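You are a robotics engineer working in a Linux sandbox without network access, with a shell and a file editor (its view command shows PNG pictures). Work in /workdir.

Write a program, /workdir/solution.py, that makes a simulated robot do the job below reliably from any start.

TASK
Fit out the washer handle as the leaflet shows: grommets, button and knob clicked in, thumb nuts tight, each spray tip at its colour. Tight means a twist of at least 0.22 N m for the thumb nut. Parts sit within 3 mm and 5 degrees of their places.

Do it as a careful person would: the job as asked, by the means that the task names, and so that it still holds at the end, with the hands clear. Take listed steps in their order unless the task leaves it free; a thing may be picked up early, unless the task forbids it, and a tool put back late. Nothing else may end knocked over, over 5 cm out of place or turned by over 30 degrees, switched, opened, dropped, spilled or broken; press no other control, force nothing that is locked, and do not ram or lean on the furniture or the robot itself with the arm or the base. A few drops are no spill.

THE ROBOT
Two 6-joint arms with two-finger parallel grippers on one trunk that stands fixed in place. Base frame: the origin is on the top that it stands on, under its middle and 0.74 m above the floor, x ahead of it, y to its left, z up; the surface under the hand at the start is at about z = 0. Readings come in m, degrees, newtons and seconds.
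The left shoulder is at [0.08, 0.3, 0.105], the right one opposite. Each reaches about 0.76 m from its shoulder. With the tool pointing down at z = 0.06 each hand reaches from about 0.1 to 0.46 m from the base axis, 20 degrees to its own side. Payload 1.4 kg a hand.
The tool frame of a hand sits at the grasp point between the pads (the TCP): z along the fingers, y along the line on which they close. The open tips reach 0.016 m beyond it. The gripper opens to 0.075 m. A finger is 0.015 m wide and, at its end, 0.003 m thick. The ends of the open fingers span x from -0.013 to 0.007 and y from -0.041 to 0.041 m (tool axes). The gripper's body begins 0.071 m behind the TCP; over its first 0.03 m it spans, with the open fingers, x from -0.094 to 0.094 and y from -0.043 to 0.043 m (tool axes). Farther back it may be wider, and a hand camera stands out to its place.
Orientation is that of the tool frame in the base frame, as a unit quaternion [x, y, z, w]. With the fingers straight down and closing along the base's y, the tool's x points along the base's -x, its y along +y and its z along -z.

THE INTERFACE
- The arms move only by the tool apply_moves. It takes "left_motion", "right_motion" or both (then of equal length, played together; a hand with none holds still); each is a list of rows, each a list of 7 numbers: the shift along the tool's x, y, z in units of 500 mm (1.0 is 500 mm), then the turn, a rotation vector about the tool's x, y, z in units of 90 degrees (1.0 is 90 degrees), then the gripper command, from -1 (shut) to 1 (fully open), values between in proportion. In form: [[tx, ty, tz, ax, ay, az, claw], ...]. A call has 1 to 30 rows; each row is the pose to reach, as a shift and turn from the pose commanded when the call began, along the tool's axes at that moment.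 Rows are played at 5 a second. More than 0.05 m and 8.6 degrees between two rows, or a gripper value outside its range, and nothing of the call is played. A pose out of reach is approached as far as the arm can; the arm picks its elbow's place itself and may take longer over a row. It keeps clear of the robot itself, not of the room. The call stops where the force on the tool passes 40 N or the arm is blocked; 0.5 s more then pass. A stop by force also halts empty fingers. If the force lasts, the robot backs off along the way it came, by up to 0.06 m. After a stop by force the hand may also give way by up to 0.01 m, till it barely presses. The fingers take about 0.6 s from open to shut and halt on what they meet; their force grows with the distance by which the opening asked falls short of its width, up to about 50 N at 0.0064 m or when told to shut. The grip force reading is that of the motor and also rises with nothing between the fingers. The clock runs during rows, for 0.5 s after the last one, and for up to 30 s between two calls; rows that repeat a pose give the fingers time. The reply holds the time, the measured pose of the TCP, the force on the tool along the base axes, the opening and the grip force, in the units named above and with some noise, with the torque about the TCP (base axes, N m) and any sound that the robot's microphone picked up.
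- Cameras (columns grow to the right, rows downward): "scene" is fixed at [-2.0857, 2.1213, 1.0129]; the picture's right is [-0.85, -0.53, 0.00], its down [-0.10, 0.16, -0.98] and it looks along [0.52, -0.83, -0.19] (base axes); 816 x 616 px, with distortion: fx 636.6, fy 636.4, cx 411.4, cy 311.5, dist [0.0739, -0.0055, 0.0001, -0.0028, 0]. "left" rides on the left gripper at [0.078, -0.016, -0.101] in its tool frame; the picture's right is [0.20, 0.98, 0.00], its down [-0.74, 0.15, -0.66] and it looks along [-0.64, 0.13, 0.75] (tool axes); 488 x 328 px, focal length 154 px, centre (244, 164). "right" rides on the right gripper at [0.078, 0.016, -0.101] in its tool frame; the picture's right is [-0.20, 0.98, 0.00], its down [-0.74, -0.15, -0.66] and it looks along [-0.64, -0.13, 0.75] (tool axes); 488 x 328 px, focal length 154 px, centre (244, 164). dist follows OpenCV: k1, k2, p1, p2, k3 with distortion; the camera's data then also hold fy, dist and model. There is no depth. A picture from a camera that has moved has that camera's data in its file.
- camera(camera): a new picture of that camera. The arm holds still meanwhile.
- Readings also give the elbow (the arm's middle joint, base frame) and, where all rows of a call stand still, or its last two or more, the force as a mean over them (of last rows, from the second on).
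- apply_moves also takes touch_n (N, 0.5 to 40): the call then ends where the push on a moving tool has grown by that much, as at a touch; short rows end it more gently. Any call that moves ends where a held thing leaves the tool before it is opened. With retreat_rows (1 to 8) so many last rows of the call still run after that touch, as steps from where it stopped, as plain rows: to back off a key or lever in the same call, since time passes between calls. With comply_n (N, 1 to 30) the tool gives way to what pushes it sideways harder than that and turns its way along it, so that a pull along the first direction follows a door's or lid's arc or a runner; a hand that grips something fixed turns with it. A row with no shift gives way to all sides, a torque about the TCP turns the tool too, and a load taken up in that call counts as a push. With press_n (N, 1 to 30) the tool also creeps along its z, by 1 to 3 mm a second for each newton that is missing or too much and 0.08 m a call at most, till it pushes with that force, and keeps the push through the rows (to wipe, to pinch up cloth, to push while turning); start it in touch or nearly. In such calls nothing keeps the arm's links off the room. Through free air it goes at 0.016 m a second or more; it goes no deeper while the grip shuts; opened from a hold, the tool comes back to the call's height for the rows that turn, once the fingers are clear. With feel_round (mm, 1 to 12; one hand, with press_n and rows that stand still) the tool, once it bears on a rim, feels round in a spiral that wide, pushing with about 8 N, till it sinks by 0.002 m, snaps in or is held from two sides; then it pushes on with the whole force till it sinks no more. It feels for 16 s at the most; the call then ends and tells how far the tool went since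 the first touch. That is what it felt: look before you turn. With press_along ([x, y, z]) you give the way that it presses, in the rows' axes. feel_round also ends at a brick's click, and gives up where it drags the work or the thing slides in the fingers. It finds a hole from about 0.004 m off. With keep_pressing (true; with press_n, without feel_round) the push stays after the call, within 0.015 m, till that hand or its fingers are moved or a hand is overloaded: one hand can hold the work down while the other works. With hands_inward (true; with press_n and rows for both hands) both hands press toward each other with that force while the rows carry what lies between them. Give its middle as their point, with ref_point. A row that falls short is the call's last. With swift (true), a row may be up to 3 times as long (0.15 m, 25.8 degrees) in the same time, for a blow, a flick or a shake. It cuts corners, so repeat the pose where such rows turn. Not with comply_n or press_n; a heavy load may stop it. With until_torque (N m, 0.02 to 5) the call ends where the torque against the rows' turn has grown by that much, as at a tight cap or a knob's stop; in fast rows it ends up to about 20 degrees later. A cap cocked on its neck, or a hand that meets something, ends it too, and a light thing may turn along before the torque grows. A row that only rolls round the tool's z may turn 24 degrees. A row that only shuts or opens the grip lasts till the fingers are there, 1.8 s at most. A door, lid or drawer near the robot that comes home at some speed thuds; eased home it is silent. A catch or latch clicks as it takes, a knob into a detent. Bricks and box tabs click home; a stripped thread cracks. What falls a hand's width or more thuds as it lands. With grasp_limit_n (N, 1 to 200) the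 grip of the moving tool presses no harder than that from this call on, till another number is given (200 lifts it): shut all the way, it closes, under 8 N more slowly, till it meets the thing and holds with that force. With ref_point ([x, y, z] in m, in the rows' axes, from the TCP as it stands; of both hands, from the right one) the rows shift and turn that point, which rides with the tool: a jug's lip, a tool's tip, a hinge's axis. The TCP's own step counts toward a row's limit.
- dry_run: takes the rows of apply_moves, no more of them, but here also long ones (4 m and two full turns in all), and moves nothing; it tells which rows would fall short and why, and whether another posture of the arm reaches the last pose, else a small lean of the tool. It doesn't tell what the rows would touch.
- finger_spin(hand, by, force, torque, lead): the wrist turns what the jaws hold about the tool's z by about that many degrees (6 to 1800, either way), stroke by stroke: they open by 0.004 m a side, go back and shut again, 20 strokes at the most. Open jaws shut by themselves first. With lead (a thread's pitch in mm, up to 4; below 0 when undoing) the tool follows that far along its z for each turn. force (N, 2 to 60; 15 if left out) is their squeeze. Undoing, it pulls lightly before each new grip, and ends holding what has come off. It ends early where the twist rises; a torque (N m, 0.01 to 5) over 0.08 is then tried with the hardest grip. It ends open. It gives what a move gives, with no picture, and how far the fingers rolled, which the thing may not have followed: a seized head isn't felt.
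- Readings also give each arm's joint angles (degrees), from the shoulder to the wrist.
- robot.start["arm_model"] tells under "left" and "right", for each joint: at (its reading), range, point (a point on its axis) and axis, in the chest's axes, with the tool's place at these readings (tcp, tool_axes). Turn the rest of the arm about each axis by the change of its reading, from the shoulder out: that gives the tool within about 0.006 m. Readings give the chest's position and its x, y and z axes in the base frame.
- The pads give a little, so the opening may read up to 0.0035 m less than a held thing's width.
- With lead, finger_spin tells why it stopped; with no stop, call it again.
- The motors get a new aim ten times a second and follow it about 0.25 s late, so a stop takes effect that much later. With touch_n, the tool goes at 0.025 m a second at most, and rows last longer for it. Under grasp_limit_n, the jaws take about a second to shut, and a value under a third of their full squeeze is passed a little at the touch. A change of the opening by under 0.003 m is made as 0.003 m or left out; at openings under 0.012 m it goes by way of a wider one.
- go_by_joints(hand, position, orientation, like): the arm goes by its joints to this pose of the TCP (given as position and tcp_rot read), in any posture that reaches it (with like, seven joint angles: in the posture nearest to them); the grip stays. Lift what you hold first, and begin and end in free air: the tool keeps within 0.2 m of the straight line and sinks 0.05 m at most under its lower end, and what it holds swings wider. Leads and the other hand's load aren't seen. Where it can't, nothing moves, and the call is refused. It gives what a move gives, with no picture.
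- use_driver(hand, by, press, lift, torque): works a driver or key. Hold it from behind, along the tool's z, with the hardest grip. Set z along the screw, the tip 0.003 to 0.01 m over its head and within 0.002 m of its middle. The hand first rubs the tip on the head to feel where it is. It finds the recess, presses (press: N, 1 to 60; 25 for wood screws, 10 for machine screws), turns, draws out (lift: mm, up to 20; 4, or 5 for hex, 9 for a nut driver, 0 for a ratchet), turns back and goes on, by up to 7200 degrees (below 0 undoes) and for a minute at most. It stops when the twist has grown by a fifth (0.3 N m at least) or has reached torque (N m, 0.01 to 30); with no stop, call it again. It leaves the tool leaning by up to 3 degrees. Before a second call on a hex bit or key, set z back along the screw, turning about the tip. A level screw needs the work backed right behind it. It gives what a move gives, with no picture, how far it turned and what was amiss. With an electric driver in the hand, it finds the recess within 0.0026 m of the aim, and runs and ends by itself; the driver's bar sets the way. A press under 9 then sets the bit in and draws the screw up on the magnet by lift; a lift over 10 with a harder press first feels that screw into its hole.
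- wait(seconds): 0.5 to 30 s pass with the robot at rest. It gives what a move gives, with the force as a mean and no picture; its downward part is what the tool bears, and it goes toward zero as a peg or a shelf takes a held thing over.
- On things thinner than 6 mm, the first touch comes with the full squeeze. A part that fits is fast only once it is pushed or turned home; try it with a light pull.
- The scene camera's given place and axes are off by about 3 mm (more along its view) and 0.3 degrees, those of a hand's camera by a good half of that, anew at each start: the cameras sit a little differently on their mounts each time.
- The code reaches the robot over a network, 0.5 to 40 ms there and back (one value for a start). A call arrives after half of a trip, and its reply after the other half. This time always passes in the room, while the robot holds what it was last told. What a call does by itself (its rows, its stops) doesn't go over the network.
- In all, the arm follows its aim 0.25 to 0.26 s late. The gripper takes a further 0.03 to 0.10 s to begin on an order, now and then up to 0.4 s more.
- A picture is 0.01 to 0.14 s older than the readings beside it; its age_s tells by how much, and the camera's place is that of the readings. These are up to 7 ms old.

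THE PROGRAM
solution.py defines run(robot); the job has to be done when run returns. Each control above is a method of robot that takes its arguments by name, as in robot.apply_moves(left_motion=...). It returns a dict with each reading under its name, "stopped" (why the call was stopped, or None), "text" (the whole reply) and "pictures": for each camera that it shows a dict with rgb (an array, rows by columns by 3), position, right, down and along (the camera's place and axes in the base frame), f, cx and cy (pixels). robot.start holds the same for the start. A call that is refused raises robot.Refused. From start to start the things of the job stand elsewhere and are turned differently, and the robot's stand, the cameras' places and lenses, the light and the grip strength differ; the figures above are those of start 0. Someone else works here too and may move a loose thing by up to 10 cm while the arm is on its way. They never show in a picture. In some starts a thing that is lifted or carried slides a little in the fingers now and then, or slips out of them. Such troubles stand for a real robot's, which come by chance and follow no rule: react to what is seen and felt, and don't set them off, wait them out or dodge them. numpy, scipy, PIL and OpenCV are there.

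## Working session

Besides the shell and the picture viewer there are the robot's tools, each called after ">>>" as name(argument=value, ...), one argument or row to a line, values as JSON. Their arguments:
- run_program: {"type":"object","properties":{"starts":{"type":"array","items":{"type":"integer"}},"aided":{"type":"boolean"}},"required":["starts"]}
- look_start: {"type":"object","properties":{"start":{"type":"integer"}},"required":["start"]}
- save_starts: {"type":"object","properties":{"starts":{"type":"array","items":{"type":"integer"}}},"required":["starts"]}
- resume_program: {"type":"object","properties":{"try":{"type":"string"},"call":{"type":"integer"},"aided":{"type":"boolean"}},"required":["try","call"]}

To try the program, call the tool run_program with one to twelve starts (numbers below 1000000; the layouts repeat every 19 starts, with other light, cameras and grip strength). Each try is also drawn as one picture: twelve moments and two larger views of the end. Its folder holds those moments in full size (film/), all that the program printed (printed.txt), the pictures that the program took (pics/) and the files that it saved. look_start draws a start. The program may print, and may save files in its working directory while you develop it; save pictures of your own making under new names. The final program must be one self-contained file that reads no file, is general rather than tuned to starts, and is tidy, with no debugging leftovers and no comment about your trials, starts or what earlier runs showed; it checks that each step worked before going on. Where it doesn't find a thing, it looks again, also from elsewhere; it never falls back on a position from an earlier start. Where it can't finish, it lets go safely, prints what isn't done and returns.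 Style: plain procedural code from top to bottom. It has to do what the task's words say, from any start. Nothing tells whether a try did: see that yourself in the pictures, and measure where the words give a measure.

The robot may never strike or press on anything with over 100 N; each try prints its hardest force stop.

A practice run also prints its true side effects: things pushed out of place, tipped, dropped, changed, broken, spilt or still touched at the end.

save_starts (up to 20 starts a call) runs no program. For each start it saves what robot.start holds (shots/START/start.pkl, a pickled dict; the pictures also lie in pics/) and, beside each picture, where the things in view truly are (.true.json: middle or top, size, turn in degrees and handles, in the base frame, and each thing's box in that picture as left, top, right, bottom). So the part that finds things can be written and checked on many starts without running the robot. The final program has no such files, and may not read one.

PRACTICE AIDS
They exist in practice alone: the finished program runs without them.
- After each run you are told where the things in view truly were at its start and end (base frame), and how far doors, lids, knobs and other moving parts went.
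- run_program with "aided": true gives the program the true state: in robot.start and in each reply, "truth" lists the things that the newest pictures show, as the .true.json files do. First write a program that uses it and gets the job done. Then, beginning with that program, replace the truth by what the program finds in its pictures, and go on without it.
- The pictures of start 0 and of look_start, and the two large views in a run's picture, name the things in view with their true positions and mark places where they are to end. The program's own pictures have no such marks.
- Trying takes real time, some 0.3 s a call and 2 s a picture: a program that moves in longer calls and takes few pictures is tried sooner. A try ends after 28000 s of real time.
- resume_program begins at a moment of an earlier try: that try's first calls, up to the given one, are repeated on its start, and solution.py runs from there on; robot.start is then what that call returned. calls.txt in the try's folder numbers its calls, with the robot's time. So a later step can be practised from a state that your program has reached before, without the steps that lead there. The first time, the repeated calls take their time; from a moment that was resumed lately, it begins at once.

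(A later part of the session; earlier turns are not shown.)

View /tmp/m.png

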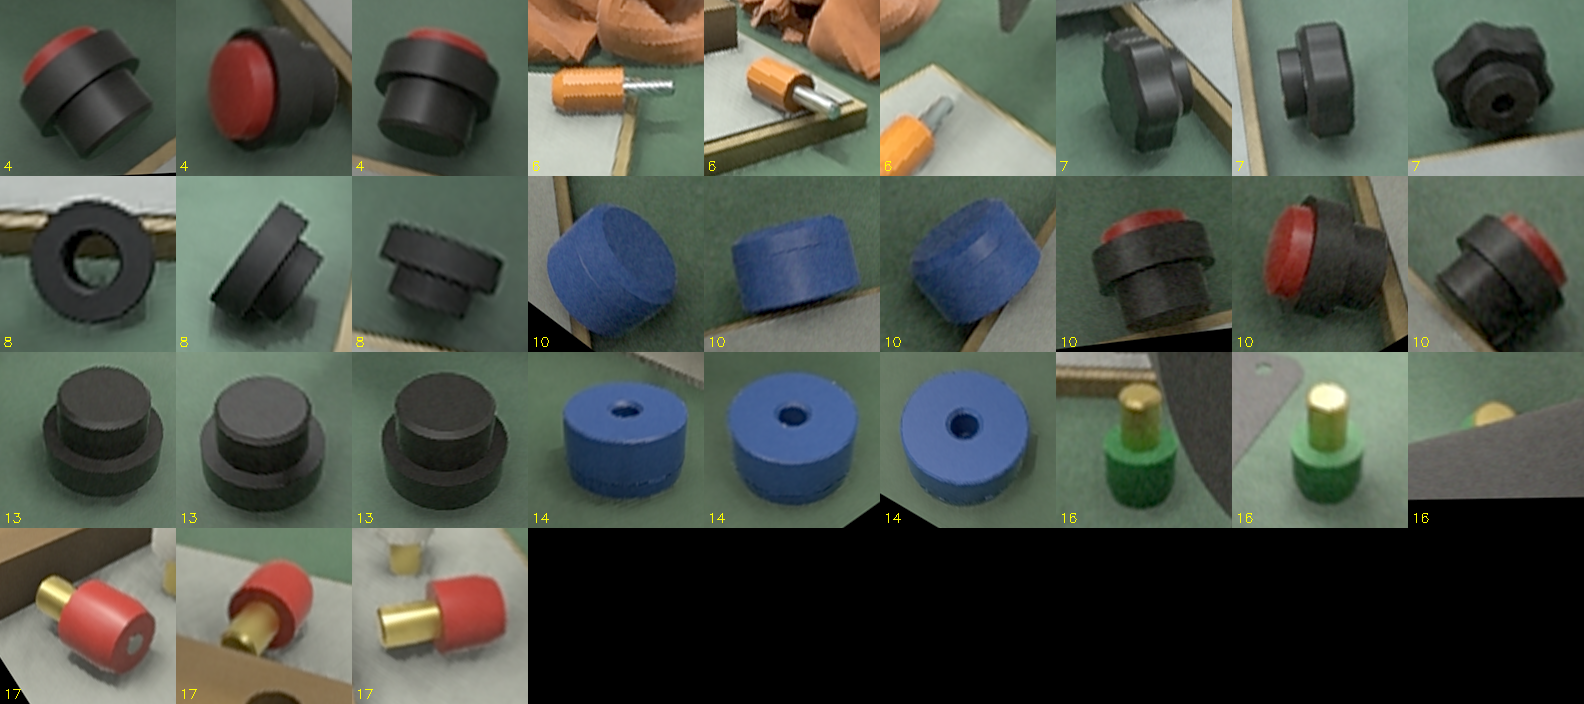

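View /tmp/m2.png

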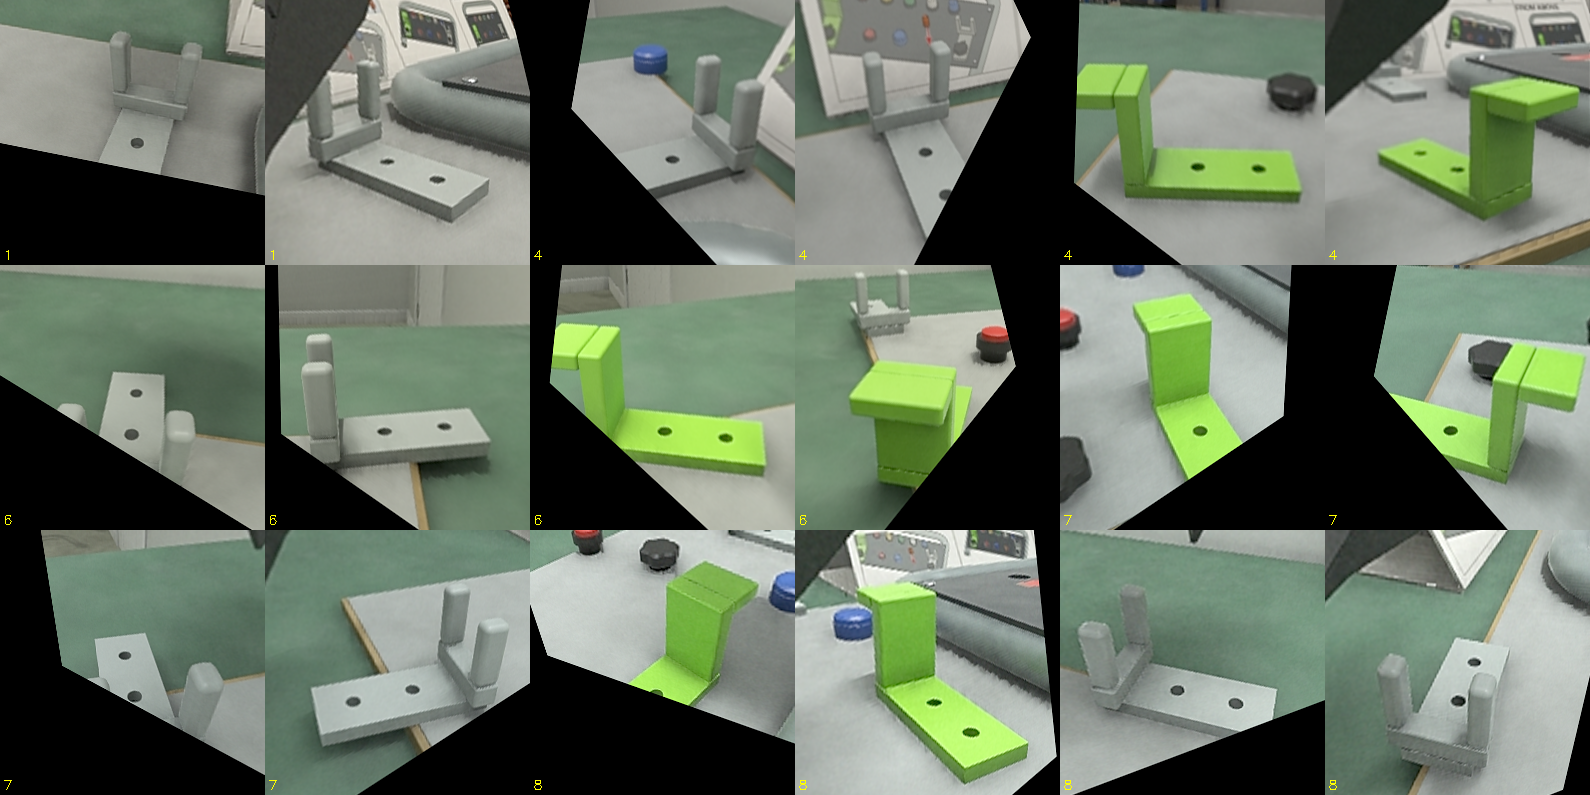

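```bash
cd /workdir; ls -la . src dev; wc -l src/*.py dev/*.py
```

```text
.:
total 56
drwxr-xr-x  9 agent agent 4096 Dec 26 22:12 .
drwxr-xr-x 22 root  root  4096 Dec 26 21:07 ..
drwxr-xr-x  2 agent agent 4096 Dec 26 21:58 __pycache__
drwxr-xr-x  3 agent agent 4096 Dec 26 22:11 dev
-rwxr-xr-x  1 agent agent  681 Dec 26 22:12 exp.sh
-rw-r--r--  1 agent agent  850 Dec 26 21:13 mont.py
drwxr-xr-x  2 agent agent 4096 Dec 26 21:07 pics
drwxr-xr-x 27 agent agent 4096 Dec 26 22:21 runs
drwxr-xr-x 21 agent agent 4096 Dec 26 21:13 shots
-rw-r--r--  1 agent agent  389 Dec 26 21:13 show_truth.py
-rw-r--r--  1 agent agent  577 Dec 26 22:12 solution.py
drwxr-xr-x  2 agent agent 4096 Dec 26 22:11 src
drwxr-xr-x  3 agent agent 4096 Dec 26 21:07 start0

dev:
total 168800
drwxr-xr-x 3 agent agent      4096 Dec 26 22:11 .
drwxr-xr-x 9 agent agent      4096 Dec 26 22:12 ..
drwxr-xr-x 2 agent agent      4096 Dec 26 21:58 __pycache__
-rw-r--r-- 1 agent agent      1093 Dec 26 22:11 aid.py
-rw-r--r-- 1 agent agent      3774 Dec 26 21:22 b1.py
-rw-r--r-- 1 agent agent  72476835 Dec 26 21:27 ba.pkl
-rw-r--r-- 1 agent agent      5880 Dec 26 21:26 ba.py
-rw-r--r-- 1 agent agent 100254607 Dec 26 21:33 ba2.pkl
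-rw-r--r-- 1 agent agent      1686 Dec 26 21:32 ba2.py
-rw-r--r-- 1 agent agent      2603 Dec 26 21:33 ba3.py
-rw-r--r-- 1 agent agent      1219 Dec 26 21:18 base0.py
-rw-r--r-- 1 agent agent       783 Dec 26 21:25 data.py
-rw-r--r-- 1 agent agent       903 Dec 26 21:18 e1.py
-rw-r--r-- 1 agent agent      1673 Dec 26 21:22 e2.py
-rw-r--r-- 1 agent agent      1746 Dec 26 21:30 e3.py
-rw-r--r-- 1 agent agent      1003 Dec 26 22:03 e4.py
-rw-r--r-- 1 agent agent      1411 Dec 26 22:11 e5.py
-rw-r--r-- 1 agent agent      2208 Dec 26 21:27 err.py
-rw-r--r-- 1 agent agent       764 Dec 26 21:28 fr.py
-rw-r--r-- 1 agent agent       684 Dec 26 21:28 fr2.py
-rw-r--r-- 1 agent agent       961 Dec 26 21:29 fr3.py
-rw-r--r-- 1 agent agent      4026 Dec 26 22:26 harness.py
-rw-r--r-- 1 agent agent      1293 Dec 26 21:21 k1.py
-rw-r--r-- 1 agent agent      1759 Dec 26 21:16 kin0.py
-rw-r--r-- 1 agent agent       785 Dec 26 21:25 rect.py
-rw-r--r-- 1 agent agent      2281 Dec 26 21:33 shp.py
-rw-r--r-- 1 agent agent      1565 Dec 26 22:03 su.py
-rw-r--r-- 1 agent agent       780 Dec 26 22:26 t1.py
-rw-r--r-- 1 agent agent       849 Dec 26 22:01 t2.py

src:
total 56
drwxr-xr-x 2 agent agent  4096 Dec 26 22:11 .
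drwxr-xr-x 9 agent agent  4096 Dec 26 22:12 ..
-rw-r--r-- 1 agent agent 14447 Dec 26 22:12 p1_core.py
-rw-r--r-- 1 agent agent 16211 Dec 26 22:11 p2_scene.py
-rw-r--r-- 1 agent agent 15642 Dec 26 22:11 p3_start.py
  374 src/p1_core.py
  320 src/p2_scene.py
  316 src/p3_start.py
   21 dev/aid.py
   81 dev/b1.py
  105 dev/ba.py
   29 dev/ba2.py
   33 dev/ba3.py
   24 dev/base0.py
   16 dev/data.py
   13 dev/e1.py
   32 dev/e2.py
   28 dev/e3.py
   18 dev/e4.py
   22 dev/e5.py
   34 dev/err.py
   17 dev/fr.py
   15 dev/fr2.py
   16 dev/fr3.py
   76 dev/harness.py
   29 dev/k1.py
   37 dev/kin0.py
   13 dev/rect.py
   41 dev/shp.py
   26 dev/su.py
   16 dev/t1.py
   16 dev/t2.py
 1768 total
```

```bash
cd /workdir; cat src/p1_core.py
```

```text
"""Fit out the washer handle as its leaflet shows.

All places are in the work frame: its origin lies on the bench under the middle of the handle's panel,
x points from the robot to the handle's grip, z up. Each arm calibrates itself against the panel and
the board in every picture that its hand camera takes.
"""
import itertools
from types import SimpleNamespace as Record

import cv2
import numpy as np
from scipy.spatial.transform import Rotation

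cv2.setNumThreads(1)
DEG = np.pi / 180
UP = np.array([0.0, 0.0, 1.0])
job = Record()

# ---------------------------------------------------------------- geometry


def rot_x(a):
    c, s = np.cos(a), np.sin(a)
    return np.array([[1, 0, 0], [0, c, -s], [0, s, c]])


def rot_y(a):
    c, s = np.cos(a), np.sin(a)
    return np.array([[c, 0, s], [0, 1, 0], [-s, 0, c]])


def rot_z(a):
    c, s = np.cos(a), np.sin(a)
    return np.array([[c, -s, 0], [s, c, 0], [0, 0, 1]])


def turn(vector):
    return cv2.Rodrigues(np.asarray(vector, float))[0]


def turn_of(matrix):
    return Rotation.from_matrix(matrix).as_rotvec()


def norm(v):
    return np.sqrt(np.sum(np.square(v), axis=-1))


def unit(v):
    return v / (norm(v)[..., None] + 1e-12)


def cross(a, b):
    a, b = np.asarray(a), np.asarray(b)
    return a[..., [1, 2, 0]] * b[..., [2, 0, 1]] - a[..., [2, 0, 1]] * b[..., [1, 2, 0]]


def wrap(a):
    return (a + np.pi) % (2 * np.pi) - np.pi


def frame(position, rotation=None):
    T = np.eye(4)
    T[:3, 3] = position
    if rotation is not None:
        T[:3, :3] = rotation
    return T


def inverse(T):
    return frame(-T[:3, :3].T @ T[:3, 3], T[:3, :3].T)


def apply(T, points):
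    return np.asarray(points, float) @ T[:3, :3].T + T[:3, 3]


def shifted(T, shift):
    return frame(T[:3, 3] + shift, T[:3, :3])


def nudged(T, step):
    """T shifted by step[:3] and turned about its own origin by step[3:], both in the outer frame."""
    return frame(T[:3, 3] + step[:3], turn(step[3:]) @ T[:3, :3])


def step_between(A, B):
    return np.r_[B[:3, 3] - A[:3, 3], turn_of(B[:3, :3] @ A[:3, :3].T)]


def aligning(a, b):
    """The shortest turn that takes direction a to direction b."""
    axis = cross(a, b)
    if norm(axis) < 1e-9:
        axis = cross(a, [0.6, 0.64, 0.48]) * 1e-9
    return turn(unit(axis * 1e6) * np.arctan2(norm(cross(a, b)), np.dot(a, b)))


FINGERS_DOWN = np.diag([-1.0, 1.0, -1.0])


def tool_axes(heading, pitch=0.0, roll=0.0):
    """Fingers down, the camera facing the heading; with a pitch the fingertips point ahead."""
    return rot_z(heading) @ rot_y(-pitch) @ rot_x(roll) @ FINGERS_DOWN


# ---------------------------------------------------------------- the arms' kinematics

UPPER_ARM, FOREARM, WRIST_LINK = 0.264, np.array([0.245, 0.0, 0.06]), 0.074
HAND_LINK = np.array([-0.044, 0.0, -0.1663])
JOINT_LOW = np.array([-145, -86, -66, -176, -86, -116]) * DEG
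JOINT_HIGH = np.array([145, 116, 83.5, -3.5, 86, 116]) * DEG
STIFFNESS = np.array([80.0, 80.0, 80.0, 10.0, 10.0, 10.0])
FRICTION = np.array([0.25, 0.75, 0.6, 0.45, 0.6, 0.55]) * DEG
BACKLASH = np.array([0.12, 0.04, 0.0, 0.03, 0.08, 0.08]) * DEG
LINK_WEIGHT = np.array([0.0, 1.4, 1.0, 0.45, 0.4, 0.6]) * 9.81

# An arm's calibration: base shift and turn, joint zeros, camera shift and turn, and sag per N m.
BASE, ZEROS, MOUNT, SAG = slice(0, 6), slice(6, 12), slice(12, 18), slice(18, 24)
MODEL_MEAN = np.r_[np.zeros(18), np.array([0, 0.045, 0.12, 0.6, 1.2, 0]) * DEG]
MODEL_SPREAD = np.r_[0.3, 0.3, 0.008, np.array([0.25, 0.3, 10, 0.3, 0.7, 1.0, 2.5, 1.5, 2.5]) * DEG,
                     [0.0016] * 3, [0.15 * DEG] * 3, np.array([0.001, 0.03, 0.1, 0.5, 1.0, 0.001]) * DEG]


def chain(side, q):
    """The joints' points and axes and the tool's pose in the robot's base frame."""
    R0 = rot_z(q[0])
    R1, R2, R3 = R0 @ rot_y(q[1]), R0 @ rot_y(q[1] + q[2]), R0 @ rot_y(q[1] + q[2] + q[3])
    R5 = R3 @ rot_x(q[4]) @ rot_z(q[5])
    foot = np.array([0.06, 0.3 * side, 0.105])
    shoulder = foot + 0.02 * R0[:, 0]
    elbow = shoulder + UPPER_ARM * R1[:, 2]
    wrist = elbow + R2 @ FOREARM
    hand = wrist - WRIST_LINK * R3[:, 2]
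    points = np.array([foot, shoulder, elbow, wrist, hand, hand])
    axes = np.array([UP, R0[:, 1], R0[:, 1], R0[:, 1], R3[:, 0], R5[:, 2]])
    return points, axes, frame(hand + R5 @ HAND_LINK, R5 @ FINGERS_DOWN)


def solve_joints(side, T):
    """The joint angles for tool poses (..., 4, 4) in the base frame; NaN where out of reach."""
    R = T[..., :3, :3] @ FINGERS_DOWN
    w = T[..., :3, 3] - R @ HAND_LINK - [0.06, 0.3 * side, 0.105]
    q0 = np.arctan2(w[..., 1], w[..., 0])
    c, s = np.cos(q0)[..., None], np.sin(q0)[..., None]
    ahead, across = c * R[..., 0, :] + s * R[..., 1, :], c * R[..., 1, :] - s * R[..., 0, :]
    pitch = np.arctan2(ahead[..., 2], R[..., 2, 2])
    x = norm(w[..., :2]) - 0.02 + WRIST_LINK * np.sin(pitch)
    z = w[..., 2] + WRIST_LINK * np.cos(pitch)
    a, b, d = UPPER_ARM, norm(FOREARM), np.hypot(x, z)
    with np.errstate(invalid="ignore"):
        q1 = np.arctan2(x, z) - np.arccos((a * a + d * d - b * b) / (2 * a * d))
        q2 = np.pi - np.arccos((a * a + b * b - d * d) / (2 * a * b)) - np.arctan2(FOREARM[0], FOREARM[2])
    q4 = np.arcsin(np.clip(-across[..., 2], -1, 1))
    return np.stack([q0, q1, q2, pitch - q1 - q2, q4, np.arctan2(across[..., 0], across[..., 1])], -1)


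def weight_torque(side, q):
    points, axes, tool = chain(side, q)
    middles = np.vstack([(points[:5] + points[1:]) / 2, apply(tool, [-0.04, 0, -0.1])])
    weight = np.cumsum(LINK_WEIGHT[::-1])[::-1]
    moment = np.cumsum((middles * LINK_WEIGHT[:, None])[::-1], 0)[::-1] - points * weight[:, None]
    return np.sum(cross(moment, -UP) * axes, 1)


def base_frame(model):
    return frame(model[:3], turn(model[3:6]))


def true_chain(arm, q, lag, model=None, torque=None):
    """As chain, but for the calibrated arm and in the work frame."""
    model = arm.model if model is None else model
    torque = weight_torque(arm.side, q) if torque is None else torque
    points, axes, tool = chain(arm.side, q + model[ZEROS] + model[SAG] * torque - lag)
    base = base_frame(model)
    return apply(base, points), axes @ base[:3, :3].T, base @ tool


def tool_pose(arm):
    """Where the tool is now: by the calibrated joints, corrected by the last picture."""
    return arm.fix @ true_chain(arm, arm.q, arm.lag)[2]


def rough_joints(arm, T):
    torque = np.array([0, 6.0, 5.0, 0.2, 0, 0])
    return solve_joints(arm.side, inverse(base_frame(arm.model)) @ T) - arm.model[ZEROS] - arm.model[SAG] * torque


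def joints_for(arm, T):
    q = solve_joints(arm.side, inverse(arm.fix @ base_frame(arm.model)) @ T) - arm.model[ZEROS]
    return q - arm.model[SAG] * weight_torque(arm.side, q)


def joint_room(q):
    """The least distance of any joint from its limit; negative where the pose is out of reach."""
    return np.nan_to_num(np.minimum(q - JOINT_LOW, JOINT_HIGH - q).min(-1), nan=-1.0)


def jacobian(arm, q, point):
    points, axes, _ = true_chain(arm, q, 0.0)
    return np.vstack([cross(axes, point - points).T, axes.T])


def camera_mount(arm, model=None):
    return nudged(arm.mount, (arm.model if model is None else model)[MOUNT])


def camera_model(arm, q, lag, torque, model):
    """The hand camera's pose and how it changes with each number of the calibration."""
    points, axes, tool = true_chain(arm, q, lag, model, torque)
    camera = tool @ camera_mount(arm, model)
    eye = camera[:3, 3]
    J = np.zeros((6, 24))
    J[:, BASE] = np.eye(6)
    J[:3, 3:6] = cross(np.eye(3), eye - model[:3]).T
    J[:, ZEROS] = np.vstack([cross(axes, eye - points).T, axes.T])
    J[:3, 12:15] = J[3:, 15:18] = tool[:3, :3]
    J[:, SAG] = J[:, ZEROS] * torque
    return camera, J


def calibrate(arm, rounds=1):
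    """Fit the arm's calibration to all camera poses that its pictures have given."""
    for _ in range(rounds):
        H = np.diag(arm.spread ** -2.0)
        g = H @ (arm.mean - arm.model)
        for seen, weight in arm.finger_sightings:
            H[MOUNT, MOUNT] += weight
            g[MOUNT] += weight @ (seen - arm.model[MOUNT])
        for q, lag, torque, seen, weight in arm.sightings:
            camera, J = camera_model(arm, q, lag, torque, arm.model)
            miss = step_between(camera, seen)
            if rounds == 1:
                weight = weight / max(1.0, miss @ weight @ miss / 15)
            H += J.T @ weight @ J
            g += J.T @ weight @ miss
        arm.doubt = np.linalg.inv(H)
        arm.model = arm.model + arm.doubt @ g


# ---------------------------------------------------------------- moving

OPEN_WIDTH = 0.075


def take_readings(reply):
    for arm in job.arms:
        j, s = np.array(reply[arm.name + "_joint angles"]), arm.side
        q = np.array([-s * j[0], j[1], j[3] - 90, j[4] - 90, s * (j[5] - 90), s * j[6]]) * DEG
        points, axes, tool = chain(s, q)
        J = cross(axes, tool[:3, 3] - points).T
        q += np.linalg.solve(J.T @ J + 0.02 * np.eye(6), J.T @ (reply[arm.name + "_position"] - tool[:3, 3]))
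        if arm.q is not None:
            arm.lag = np.clip(arm.lag + q - arm.q, -BACKLASH, BACKLASH)
        arm.q = q
        arm.width = reply[arm.name + "_gripper_width"]
        arm.force = np.array(reply[arm.name + "_ft_force"])
    job.reply = reply
    return reply


def anchor(arm):
    """Command the pose that the arm stands in, so that the commanded pose is known again."""
    arm.aim = np.clip(arm.q, JOINT_LOW, JOINT_HIGH)
    T = chain(arm.side, arm.aim)[2]
    take_readings(job.robot.go_by_joints(hand=arm.name, position=T[:3, 3].tolist(),
                                         orientation=Rotation.from_matrix(T[:3, :3]).as_quat().tolist(),
                                         like=list(job.reply[arm.name + "_joint angles"])))
    arm.anchored = True


def small_steps(side, a, b):
    """Joint aims from a to b, each within a row's limits of the one before."""
    for count in itertools.count(1):
        aims = [a + (b - a) * k / count for k in range(count + 1)]
        poses = [chain(side, aim)[2] for aim in aims]
        steps = np.array([step_between(A, B) for A, B in zip(poses, poses[1:])])
        if norm(steps[:, :3]).max() < 0.048 and norm(steps[:, 3:]).max() < 8.2 * DEG:
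            return aims[1:]


def play(arm, aims, width=None, **options):
    """Send joint aims as rows. Gives whether all of them were played."""
    if width is not None:
        arm.claw = float(np.clip(2 * width / OPEN_WIDTH - 1, -1, 1))
    aims = [arm.aim, *np.clip(aims, JOINT_LOW - DEG, JOINT_HIGH + DEG)]
    fine = [aim for a, b in zip(aims, aims[1:]) for aim in small_steps(arm.side, a, b)]
    job.heard = ""
    for first in range(0, len(fine), 20):
        start = inverse(chain(arm.side, arm.aim)[2])
        poses = [start @ chain(arm.side, aim)[2] for aim in fine[first:first + 20]]
        rows = [np.r_[T[:3, 3] / 0.5, turn_of(T[:3, :3]) / (np.pi / 2), arm.claw].tolist() for T in poses]
        reply = take_readings(job.robot.apply_moves(**{arm.name + "_motion": rows}, **options))
        job.heard += reply["text"]
        if reply["stopped"]:
            arm.aim, arm.anchored = arm.q.copy(), False
            return False
        arm.aim = fine[first:first + 20][-1]
    return True


def with_friction(arm, path):
    """Aims that lead each joint by its friction, so that the joints themselves follow the path."""
    aims, last = [], arm.q
    lead, lag = np.clip(arm.aim - arm.q, -arm.friction, arm.friction), arm.lag
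    for q in path:
        moving = np.abs(q - last) > 0.1 * DEG
        lead = np.where(moving, np.sign(q - last) * arm.friction, lead)
        lag = np.where(moving, np.sign(q - last) * BACKLASH, lag)
        last = np.where(moving, q, last)
        aims.append(q + lead + lag)
    return aims


def line(A, B, stride=0.035, sweep=6.5 * DEG):
    step = step_between(A, B)
    count = int(max(norm(step[:3]) / stride, norm(step[3:]) / sweep)) + 1
    return [nudged(A, step * (k + 1) / count) for k in range(count)]


def follow(arm, poses, width=None, rest=1, **options):
    path = [q for q in (joints_for(arm, T) for T in poses) if not np.isnan(q).any()]
    if not path:
        return False
    aims = with_friction(arm, path)
    done = play(arm, aims + aims[-1:] * rest, width, **options)
    return done and len(path) == len(poses)


def move_straight(arm, goal, stride=0.02, **options):
    return follow(arm, line(tool_pose(arm), goal, stride), **options)


def set_grip(arm, width, rows=2, **options):
    return play(arm, [arm.aim] * rows, width, **options)


def adjust(arm, change):
    """Turn the joints by small angles, taking up their friction and backlash first."""
    way = np.sign(change)
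    lead = arm.aim - arm.q
    lead = np.where(lead * way > 0.8 * arm.friction, lead, way * arm.friction * 0.9)
    aim = np.where(change != 0, arm.q + change + lead + way * BACKLASH - arm.lag, arm.aim)
    before = arm.q
    done = play(arm, [aim, aim])
    slid = (change != 0) & ((arm.q - before) * way > 0.15 * DEG)
    measured = np.clip((arm.aim - arm.q) * way, 0.4 * FRICTION, 1.7 * FRICTION)
    arm.friction = np.where(slid & done, 0.75 * arm.friction + 0.25 * measured, arm.friction)
    return done


def settle(arm, goal, point=(0, 0, 0), across=0.0006, height=0.002, lean=1.5 * DEG, tries=5):
    """Bring a point of the tool to its place in the goal pose; the wrist does the last millimetres."""
    for attempt in range(tries + 1):
        pose = tool_pose(arm)
        miss = apply(goal, point) - apply(pose, point)
        twist = step_between(pose, goal)[3:]
        coarse = abs(miss[2]) > height or norm(twist) > lean or norm(miss[:2]) > 0.005
        if not coarse and norm(miss[:2]) < across:
            return True
        if attempt == tries:
            return False
        J = jacobian(arm, arm.q, apply(pose, point))
        if coarse and (attempt < 3 or norm(miss) > 0.005):
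            change = np.linalg.solve(J.T @ J + 1e-5 * np.eye(6), J.T @ np.r_[miss, twist])
            change[np.abs(change) < np.array([0.1, 0.15, 0.15, 0.1, 0.1, 0.3]) * DEG] = 0
        else:
            change = np.zeros(6)
            change[3:5] = np.linalg.solve(J[:2, 3:5].T @ J[:2, 3:5] + 2e-4 * np.eye(2), J[:2, 3:5].T @ miss[:2])
            change[np.abs(change) < 0.06 * DEG] = 0
        if not change.any() or not adjust(arm, np.clip(change, -5 * DEG, 5 * DEG)):
            return False
```

```bash
cd /workdir; cat src/p2_scene.py
```

```text
# ---------------------------------------------------------------- shapes and their edges


def box(x0, x1, y0, y1, z0, z1, paint=None, pose=None):
    return Record(kind="box", low=np.array([x0, y0, z0]), high=np.array([x1, y1, z1]), paint=paint, pose=pose)


def drum(radius, z0, z1, paint=None, x=0.0, y=0.0, bore=0.0, pose=None):
    return Record(kind="drum", low=np.array([x - radius, y - radius, z0]), high=np.array([x + radius, y + radius, z1]),
                  at=np.array([x, y]), radius=radius, bore=bore, paint=paint, pose=pose)


def placed(solids, T):
    return [Record(**{**vars(solid), "pose": T if solid.pose is None else T @ solid.pose}) for solid in solids]


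def distance_to(solid, points):
    """How far points lie outside a solid; negative inside it."""
    if solid.pose is not None:
        points = (points - solid.pose[:3, 3]) @ solid.pose[:3, :3]
    out = np.maximum(solid.low - points, points - solid.high)
    if solid.kind == "drum":
        out = np.stack([norm(points[..., :2] - solid.at) - solid.radius, out[..., 2]], -1)
    return norm(np.maximum(out, 0)) + np.minimum(out.max(-1), 0)


def segment(a, b, gap):
    """Points along an edge, each with the edge's direction."""
    a, b = np.array(a, float), np.array(b, float)
    count = max(1, int(norm(b - a) / gap))
    along = (np.arange(count)[:, None] + 0.5) / count
    return np.hstack([a + along * (b - a), np.tile(unit(b - a), (count, 1))])


def circle(x, y, z, radius, gap):
    t = np.linspace(0, 2 * np.pi, max(8, int(6.3 * radius / gap)), endpoint=False)
    return np.c_[x + radius * np.cos(t), y + radius * np.sin(t), z + 0 * t, -np.sin(t), np.cos(t), 0 * t]


def rectangle(x0, x1, y0, y1, z, gap, inset=0.0):
    corners = np.array([[x0, y0, z], [x1, y0, z], [x1, y1, z], [x0, y1, z], [x0, y0, z]])
    return np.vstack([segment(a + unit(b - a) * inset, b - unit(b - a) * inset, gap)
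                      for a, b in zip(corners, corners[1:])])


def with_contrast(edges, contrast=(0, 0, 0)):
    """Add how the colour changes from outside to inside an outline; zeros where that is not known."""
    return np.hstack([edges, np.tile(unit(np.array(contrast, float)), (len(edges), 1))])


def ray_spans(solid, starts, ways, shrink=0.0):
    """Where rays enter and leave a solid, in multiples of their ways; a miss enters after it leaves."""
    if solid.pose is not None:
        starts, ways = (starts - solid.pose[:3, 3]) @ solid.pose[:3, :3], ways @ solid.pose[:3, :3]
    ways = ways + 1e-12
    axes = slice(0, 3) if solid.kind == "box" else slice(2, 3)
    a = (solid.low[axes] + shrink - starts[..., axes]) / ways[..., axes]
    b = (solid.high[axes] - shrink - starts[..., axes]) / ways[..., axes]
    enter, leave = np.minimum(a, b).max(-1), np.maximum(a, b).min(-1)
    if solid.kind == "box":
        return enter, leave
    x, y, dx, dy = starts[..., 0] - solid.at[0], starts[..., 1] - solid.at[1], ways[..., 0], ways[..., 1]
    dd, along, off = dx * dx + dy * dy, x * dx + y * dy, x * x + y * y
    square = along * along - dd * (off - (solid.radius - shrink) ** 2)
    root = np.sqrt(np.maximum(square, 0))
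    enter = np.maximum((-along - root) / dd, enter)
    leave = np.where(square > 0, np.minimum((root - along) / dd, leave), enter - 1)
    if solid.bore:
        root = np.sqrt(np.maximum(along * along - dd * (off - (solid.bore + shrink) ** 2), 0))
        inner, outer = (-along - root) / dd, (root - along) / dd
        enter, leave = (np.where((enter > inner) & (enter < outer), outer, enter),
                        np.where((leave > inner) & (leave < outer), inner, leave))
    return enter, leave


def hidden(points, eye, solids, shrink=0.0002):
    covered = np.zeros(len(points), bool)
    for solid in solids:
        enter, leave = ray_spans(solid, points, eye - points, shrink)
        covered |= (leave > np.maximum(enter, 0)) & (enter < 1)
    return covered


# ---------------------------------------------------------------- the handle on its board

BOARD_Z, RACK_Z, PANEL_Z = 0.012, 0.032, 0.0462
TIP_COLOURS = ["red", "yellow", "green", "white", "blue"]
TIP_HOLES = [np.array([0.06, 0.1 - 0.05 * k]) for k in range(5)]
BUTTON_HOLE, SPINDLE, CLEANER_HOLE = np.array([-0.04, 0.065]), np.array([-0.04, 0.0]), np.array([-0.04, -0.065])
STUD_X, PIN_X, STUD_Y = -0.062, -0.030, 0.145
RACK_HOLES = [np.array([-0.105 + 0.05 * k, -0.34]) for k in range(5)]
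LABEL_X = 0.0334

BOARD = box(-0.14, 0.18, -0.43, 0.43, 0, BOARD_Z)
RACK = box(-0.125, 0.165, -0.355, -0.325, BOARD_Z, RACK_Z)
PANEL = box(-0.09, 0.09, -0.19, 0.19, PANEL_Z - 0.004, PANEL_Z)
TUBES = [box(-0.12, 0.15, s * 0.19 - 0.016, s * 0.19 + 0.016, BOARD_Z, 0.04) for s in (-1, 1)]
TUBES.append(box(0.133, 0.167, -0.19, 0.19, BOARD_Z, 0.04))
FIXTURE = [BOARD, RACK, PANEL] + TUBES
BENCH = box(-1, 1, -2, 2, -0.2, 0)
POSTS = [drum(radius, PANEL_Z, PANEL_Z + height, x=x, y=y) for radius, height, x, y in
         [(0.004, 0.021, STUD_X, STUD_Y), (0.004, 0.021, STUD_X, -STUD_Y), (0.004, 0.009, PIN_X, STUD_Y),
          (0.004, 0.009, PIN_X, -STUD_Y), (0.003, 0.011, *SPINDLE)]]
# The leaflet and the washing behind the board.
BACKDROP = [box(0, 0.2, -0.22, 0.22, -0.1, 0.33, pose=frame([0.198, 0, 0], rot_y(36 * DEG))),
            box(0.205, 0.42, -0.51, -0.25, 0, 0.07), box(0.24, 0.42, -0.51, -0.25, 0, 0.145)]

LABEL_COLOURS = np.array([(180, 35, 35), (220, 185, 30), (50, 140, 60), (200, 200, 200), (50, 80, 180)])
FIXTURE_EDGES = np.vstack(
    [with_contrast(rectangle(-0.09, 0.09, -0.19, 0.19, PANEL_Z, 0.008, 0.004), (-1, -1, -1)),
     with_contrast(circle(*BUTTON_HOLE, PANEL_Z, 0.0102, 0.003)),
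     with_contrast(circle(*CLEANER_HOLE, PANEL_Z, 0.0033, 0.002), (-1, -1, -1)),
     with_contrast(rectangle(-0.137, 0.177, -0.427, 0.427, BOARD_Z, 0.012, 0.004), (0.5, 0.6, 1)),
     with_contrast(rectangle(-0.125, 0.165, -0.355, -0.325, RACK_Z, 0.008, 0.002))]
    + [with_contrast(circle(*hole, PANEL_Z, 0.0095, 0.004)) for hole in TIP_HOLES]
    + [with_contrast(circle(*hole, RACK_Z, 0.006, 0.004)) for hole in RACK_HOLES]
    + [with_contrast(rectangle(LABEL_X - 0.0079, LABEL_X + 0.0079, y - 0.0204, y + 0.0204, PANEL_Z + 0.0005,
                               0.003, 0.003), colour - 62) for (_, y), colour in zip(TIP_HOLES, LABEL_COLOURS)])

# ---------------------------------------------------------------- pictures

POSE_NOISE = np.diag(np.r_[[0.0006] * 3, [0.15 * DEG] * 3] ** 2)


def project(view, points):
    local = (points - view.pose[:3, 3]) @ view.pose[:3, :3]
    return local[..., :2] / np.maximum(local[..., 2:], 1e-3) * view.f + view.centre, local[..., 2]


def sample(image, pixels, how=cv2.INTER_LINEAR):
    pixels = pixels.astype(np.float32)
    return cv2.remap(image, pixels[..., 0], pixels[..., 1], how)


def in_sight(view, pixels, depth):
    """Whether pixels lie in the picture and are not covered by the hand."""
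    height, width = view.free.shape
    u, v = np.clip(pixels[..., 0], 0, width - 1), np.clip(pixels[..., 1], 0, height - 1)
    return (depth > 0.02) & view.free[np.rint(v).astype(int), np.rint(u).astype(int)]


def find_edges(view, edges, reach):
    """Search the picture across each model edge. Gives the edges found, their pixels, normals and weights."""
    pixels, depth = project(view, edges[:, :3])
    keep = np.flatnonzero(in_sight(view, pixels, depth))
    if not len(keep):
        return keep, np.zeros((0, 2)), np.zeros((0, 2)), np.zeros(0)
    pixels = pixels[keep]
    along = unit(project(view, edges[keep, :3] + 1e-4 * edges[keep, 3:6])[0] - pixels)
    normals = along[:, ::-1] * [1, -1]
    offsets = np.arange(-reach - 1, reach + 1.01, 0.5)
    grid = pixels[:, None] + offsets[:, None] * normals[:, None]
    profile = sum(sample(view.image, grid + k * along[:, None], cv2.INTER_CUBIC) for k in (-0.5, 0.5)) / 2
    change, contrast, offsets = profile[:, 2:] - profile[:, :-2], edges[keep, None, 6:9], offsets[2:-2]
    slope = np.where(contrast.any(-1), np.maximum(np.sum(change * contrast, -1), 0), norm(change))
    left, mid, right = slope[:, :-2], slope[:, 1:-1], slope[:, 2:]
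    score = np.where((mid >= left) & (mid >= right), np.sqrt(mid) * np.exp(-(offsets / reach) ** 2 * 0.6), 0)
    best = (np.arange(len(keep)), score.argmax(1))
    offset = offsets[best[1]] + 0.25 * (left - right)[best] / np.minimum((left - 2 * mid + right)[best], -1e-6)
    weights = np.where((score[best] > 0) & (mid[best] > 7), np.minimum(mid[best] / 22, 1), 0)
    return keep, pixels + normals * offset[:, None], normals, weights


def edge_misses(view, points, pixels, normals):
    """How far the found edges lie from the points, and how a shift of each point changes that."""
    at, depth = project(view, points)
    gradient = np.c_[normals * view.f, -np.sum(normals * (at - view.centre), 1)] / depth[:, None]
    return np.sum((pixels - at) * normals, 1), gradient @ view.pose[:3, :3].T


def fit_camera(view, start, doubt, reaches, edges=None):
    """Fit the camera's pose to the fixture's edges. Gives the fit's weight, its hits and their share."""
    expected, prior = view.pose, np.linalg.inv(doubt)
    view.pose, eye = start, start[:3, 3]
    if edges is None:
        edges = FIXTURE_EDGES[norm(FIXTURE_EDGES[:, :3] - eye) < 0.5]
        edges = edges[~hidden(edges[:, :3], eye, FIXTURE + view.covers)]
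    for reach in reaches:
        keep, pixels, normals, weights = find_edges(view, edges, reach)
        points = edges[keep, :3]
        if reach > 6:
            on_label = np.abs(points[:, 2] - PANEL_Z - 0.0005) < 1e-4
            weights = weights * edges[keep, 6:].any(1) * np.where(on_label, 0.3, 1)
        for _ in range(3):
            miss, gradient = edge_misses(view, points, pixels, normals)
            J = -np.hstack([gradient, cross(points - view.pose[:3, 3], gradient)])
            w = weights / (1 + (miss / (0.22 * reach)) ** 2) ** (2 if reach < 6 else 1) / (0.4 * min(reach, 6)) ** 2
            H = J.T @ (J * w[:, None])
            step = np.linalg.solve(H + prior, J.T @ (w * miss) + prior @ step_between(view.pose, expected))
            view.pose = nudged(view.pose, step)
    hits = np.sum((np.abs(miss) < 0.6) & (weights > 0))
    return H, hits, hits / max(len(keep), 1)


def snapshot(arm):
    """A picture of the arm's camera, placed where the calibration expects it."""
    picture = job.robot.camera(camera=arm.name)["pictures"][arm.name]
    read = frame(picture["position"], np.c_[picture["right"], picture["down"], picture["along"]])
    q = solve_joints(arm.side, read @ inverse(arm.mount))
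    if not np.isnan(q).any():
        arm.lag, arm.q = np.clip(arm.lag + q - arm.q, -BACKLASH, BACKLASH), q
    view = Record(arm=arm, image=picture["rgb"].astype(np.float32), f=picture["f"], q=arm.q, lag=arm.lag,
                  centre=np.array([picture["cx"], picture["cy"]]) - 0.5, width=arm.width,
                  torque=weight_torque(arm.side, arm.q), covers=[], free=free_of_hand(arm, arm.width))
    expect_camera(view)
    for part in job.parts:
        if part.pose is not None:
            view.covers += placed(part.kind.solids, tool_pose(arm) @ arm.grip if part is arm.held else part.pose)
    return view


def expect_camera(view):
    view.pose, J = camera_model(view.arm, view.q, view.lag, view.torque, view.arm.model)
    view.doubt = J @ view.arm.doubt @ J.T + POSE_NOISE


def sighting(view, weight):
    return view.q, view.lag, view.torque, view.pose, weight @ np.linalg.inv(np.eye(6) + POSE_NOISE @ weight)


def learn_from(view, weight):
    arm = view.arm
    arm.sightings.append(sighting(view, weight))
    if len(arm.sightings) > 60:
        del arm.sightings[14 + len(job.views) % 30]
    calibrate(arm, 3 if len(arm.sightings) < 6 else 1)


def look(arm, learn=True):
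    """Take a picture, find the camera's pose in it and correct the arm's calibration by that."""
    view = snapshot(arm)
    expected = view.pose
    blur = np.sqrt(np.trace(view.doubt[:3, :3]) / 0.16 ** 2 + np.trace(view.doubt[3:, 3:])) * view.f
    reaches = [r for r in (14, 9, 6, 4) if r < 2.2 * blur] + [3, 2, 1.5]
    weight, hits, share = fit_camera(view, expected, view.doubt * 2, reaches)
    view.fitted, view.share = hits > 25 and share > 0.45, share
    if not view.fitted:
        view.pose = expected
    elif learn:
        learn_from(view, weight)
    arm.fix = view.pose @ inverse(camera_model(arm, view.q, view.lag, view.torque, arm.model)[0])
    job.views.append(view)
    return view


def recalibrate(arm):
    """Fit all of the arm's pictures again, now that its calibration tells well where to search."""
    sightings = []
    for view in [view for view in job.views if view.arm is arm]:
        expect_camera(view)
        expected = view.pose
        weight, hits, view.share = fit_camera(view, expected, view.doubt * 4, (4, 3, 2, 1.5))
        view.fitted = hits > 25 and view.share > 0.45
        if view.fitted:
            sightings.append(sighting(view, weight))
        else:
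            view.pose = expected
    arm.sightings, arm.fix = sightings or arm.sightings, np.eye(4)
    calibrate(arm)
    calibrate(arm)


def sight_fingers(view):
    """Learn from the open fingers' outline how the camera sits on the hand."""
    arm = view.arm
    own = Record(image=view.image, f=view.f, centre=view.centre, free=np.ones_like(view.free), pose=camera_mount(arm))
    edges = finger_edges(arm.side, view.width)
    weight, _, share = fit_camera(own, own.pose, np.diag(MODEL_SPREAD[MOUNT] ** 2), (4, 3, 2, 1.5), edges)
    if share > 0.75:
        arm.finger_sightings.append((step_between(arm.mount, own.pose), weight / 12))


def top_view(view, xs, ys, z):
    grid = np.stack(np.broadcast_arrays(xs[:, None], ys[None, :], z), -1)
    pixels, depth = project(view, grid)
    return np.where(in_sight(view, pixels, depth)[..., None], sample(view.image, pixels), np.float32(70))


def find_panel(arm):
    """Find the panel by its row of coloured labels, with no calibration to go by."""
    view = snapshot(arm)
    cell, expected, guesses = 0.003, view.pose, []
    pattern = np.full((14, 92, 3), 62, np.float32)
    for k, colour in enumerate(LABEL_COLOURS[::-1]):
        left = round(39 + (k - 2) * 0.05 / cell)
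        pattern[4:10, left:left + 14] = colour
    xs, ys = np.arange(-0.15, 0.25, cell), np.arange(-0.4, 0.4, cell)
    spread = np.array([0, 0, 0.008, 3 * DEG, 3 * DEG, 5 * DEG])
    for attempt in range(240):
        near = guesses[attempt % 4][1] if attempt >= 120 else expected
        view.pose = nudged(near, job.random.normal(size=6) * spread * (0.3 if attempt >= 120 else 1))
        match = cv2.matchTemplate(top_view(view, xs, ys, PANEL_Z), pattern, cv2.TM_CCOEFF_NORMED)
        _, score, _, (column, row) = cv2.minMaxLoc(np.nan_to_num(match))
        guesses.append((score, shifted(view.pose, [LABEL_X - xs[row] - 6.5 * cell, -ys[column] - 45.5 * cell, 0])))
        guesses.sort(key=lambda guess: -guess[0])
    fits, labels = [], frame([LABEL_X, 0, PANEL_Z])
    for k, tilt in enumerate(np.arange(-9, 9.1, 1.5) * DEG):
        view.pose, start = expected, labels @ frame([0, 0, 0], rot_y(tilt)) @ inverse(labels) @ guesses[k % 3][1]
        fits.append((*fit_camera(view, start, view.doubt, (20, 15, 10, 7, 5, 4, 3, 2, 1.5)[k % 2:]), view.pose))
    weight, hits, share, view.pose = max(fits, key=lambda fit: fit[1])
    if guesses[0][0] < 0.5 or hits < 150 or share < 0.6:
        return False
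    view.fitted, view.share = True, share
    job.views.append(view)
    learn_from(view, weight)
    calibrate(arm, 3)
    return True


def make_arm(name, side):
    right, along = unit(np.array([0.2028 * side, 0.9792, 0])), unit(np.array([-0.643, 0.1332 * side, 0.7541]))
    right = unit(right - along * (right @ along))
    mean = MODEL_MEAN.copy()
    mean[:2] = [-0.3, -0.1]
    return Record(name=name, side=side, q=None, aim=None, lag=np.zeros(6), claw=1.0, anchored=False, parked=False,
                  friction=FRICTION.copy(), fix=np.eye(4), mean=mean, model=mean.copy(), spread=MODEL_SPREAD.copy(),
                  doubt=np.diag(MODEL_SPREAD ** 2), sightings=[], finger_sightings=[], held=None, grip=None,
                  mount=frame([0.078, -0.0161 * side, -0.1013], np.c_[right, cross(along, right), along]))
```

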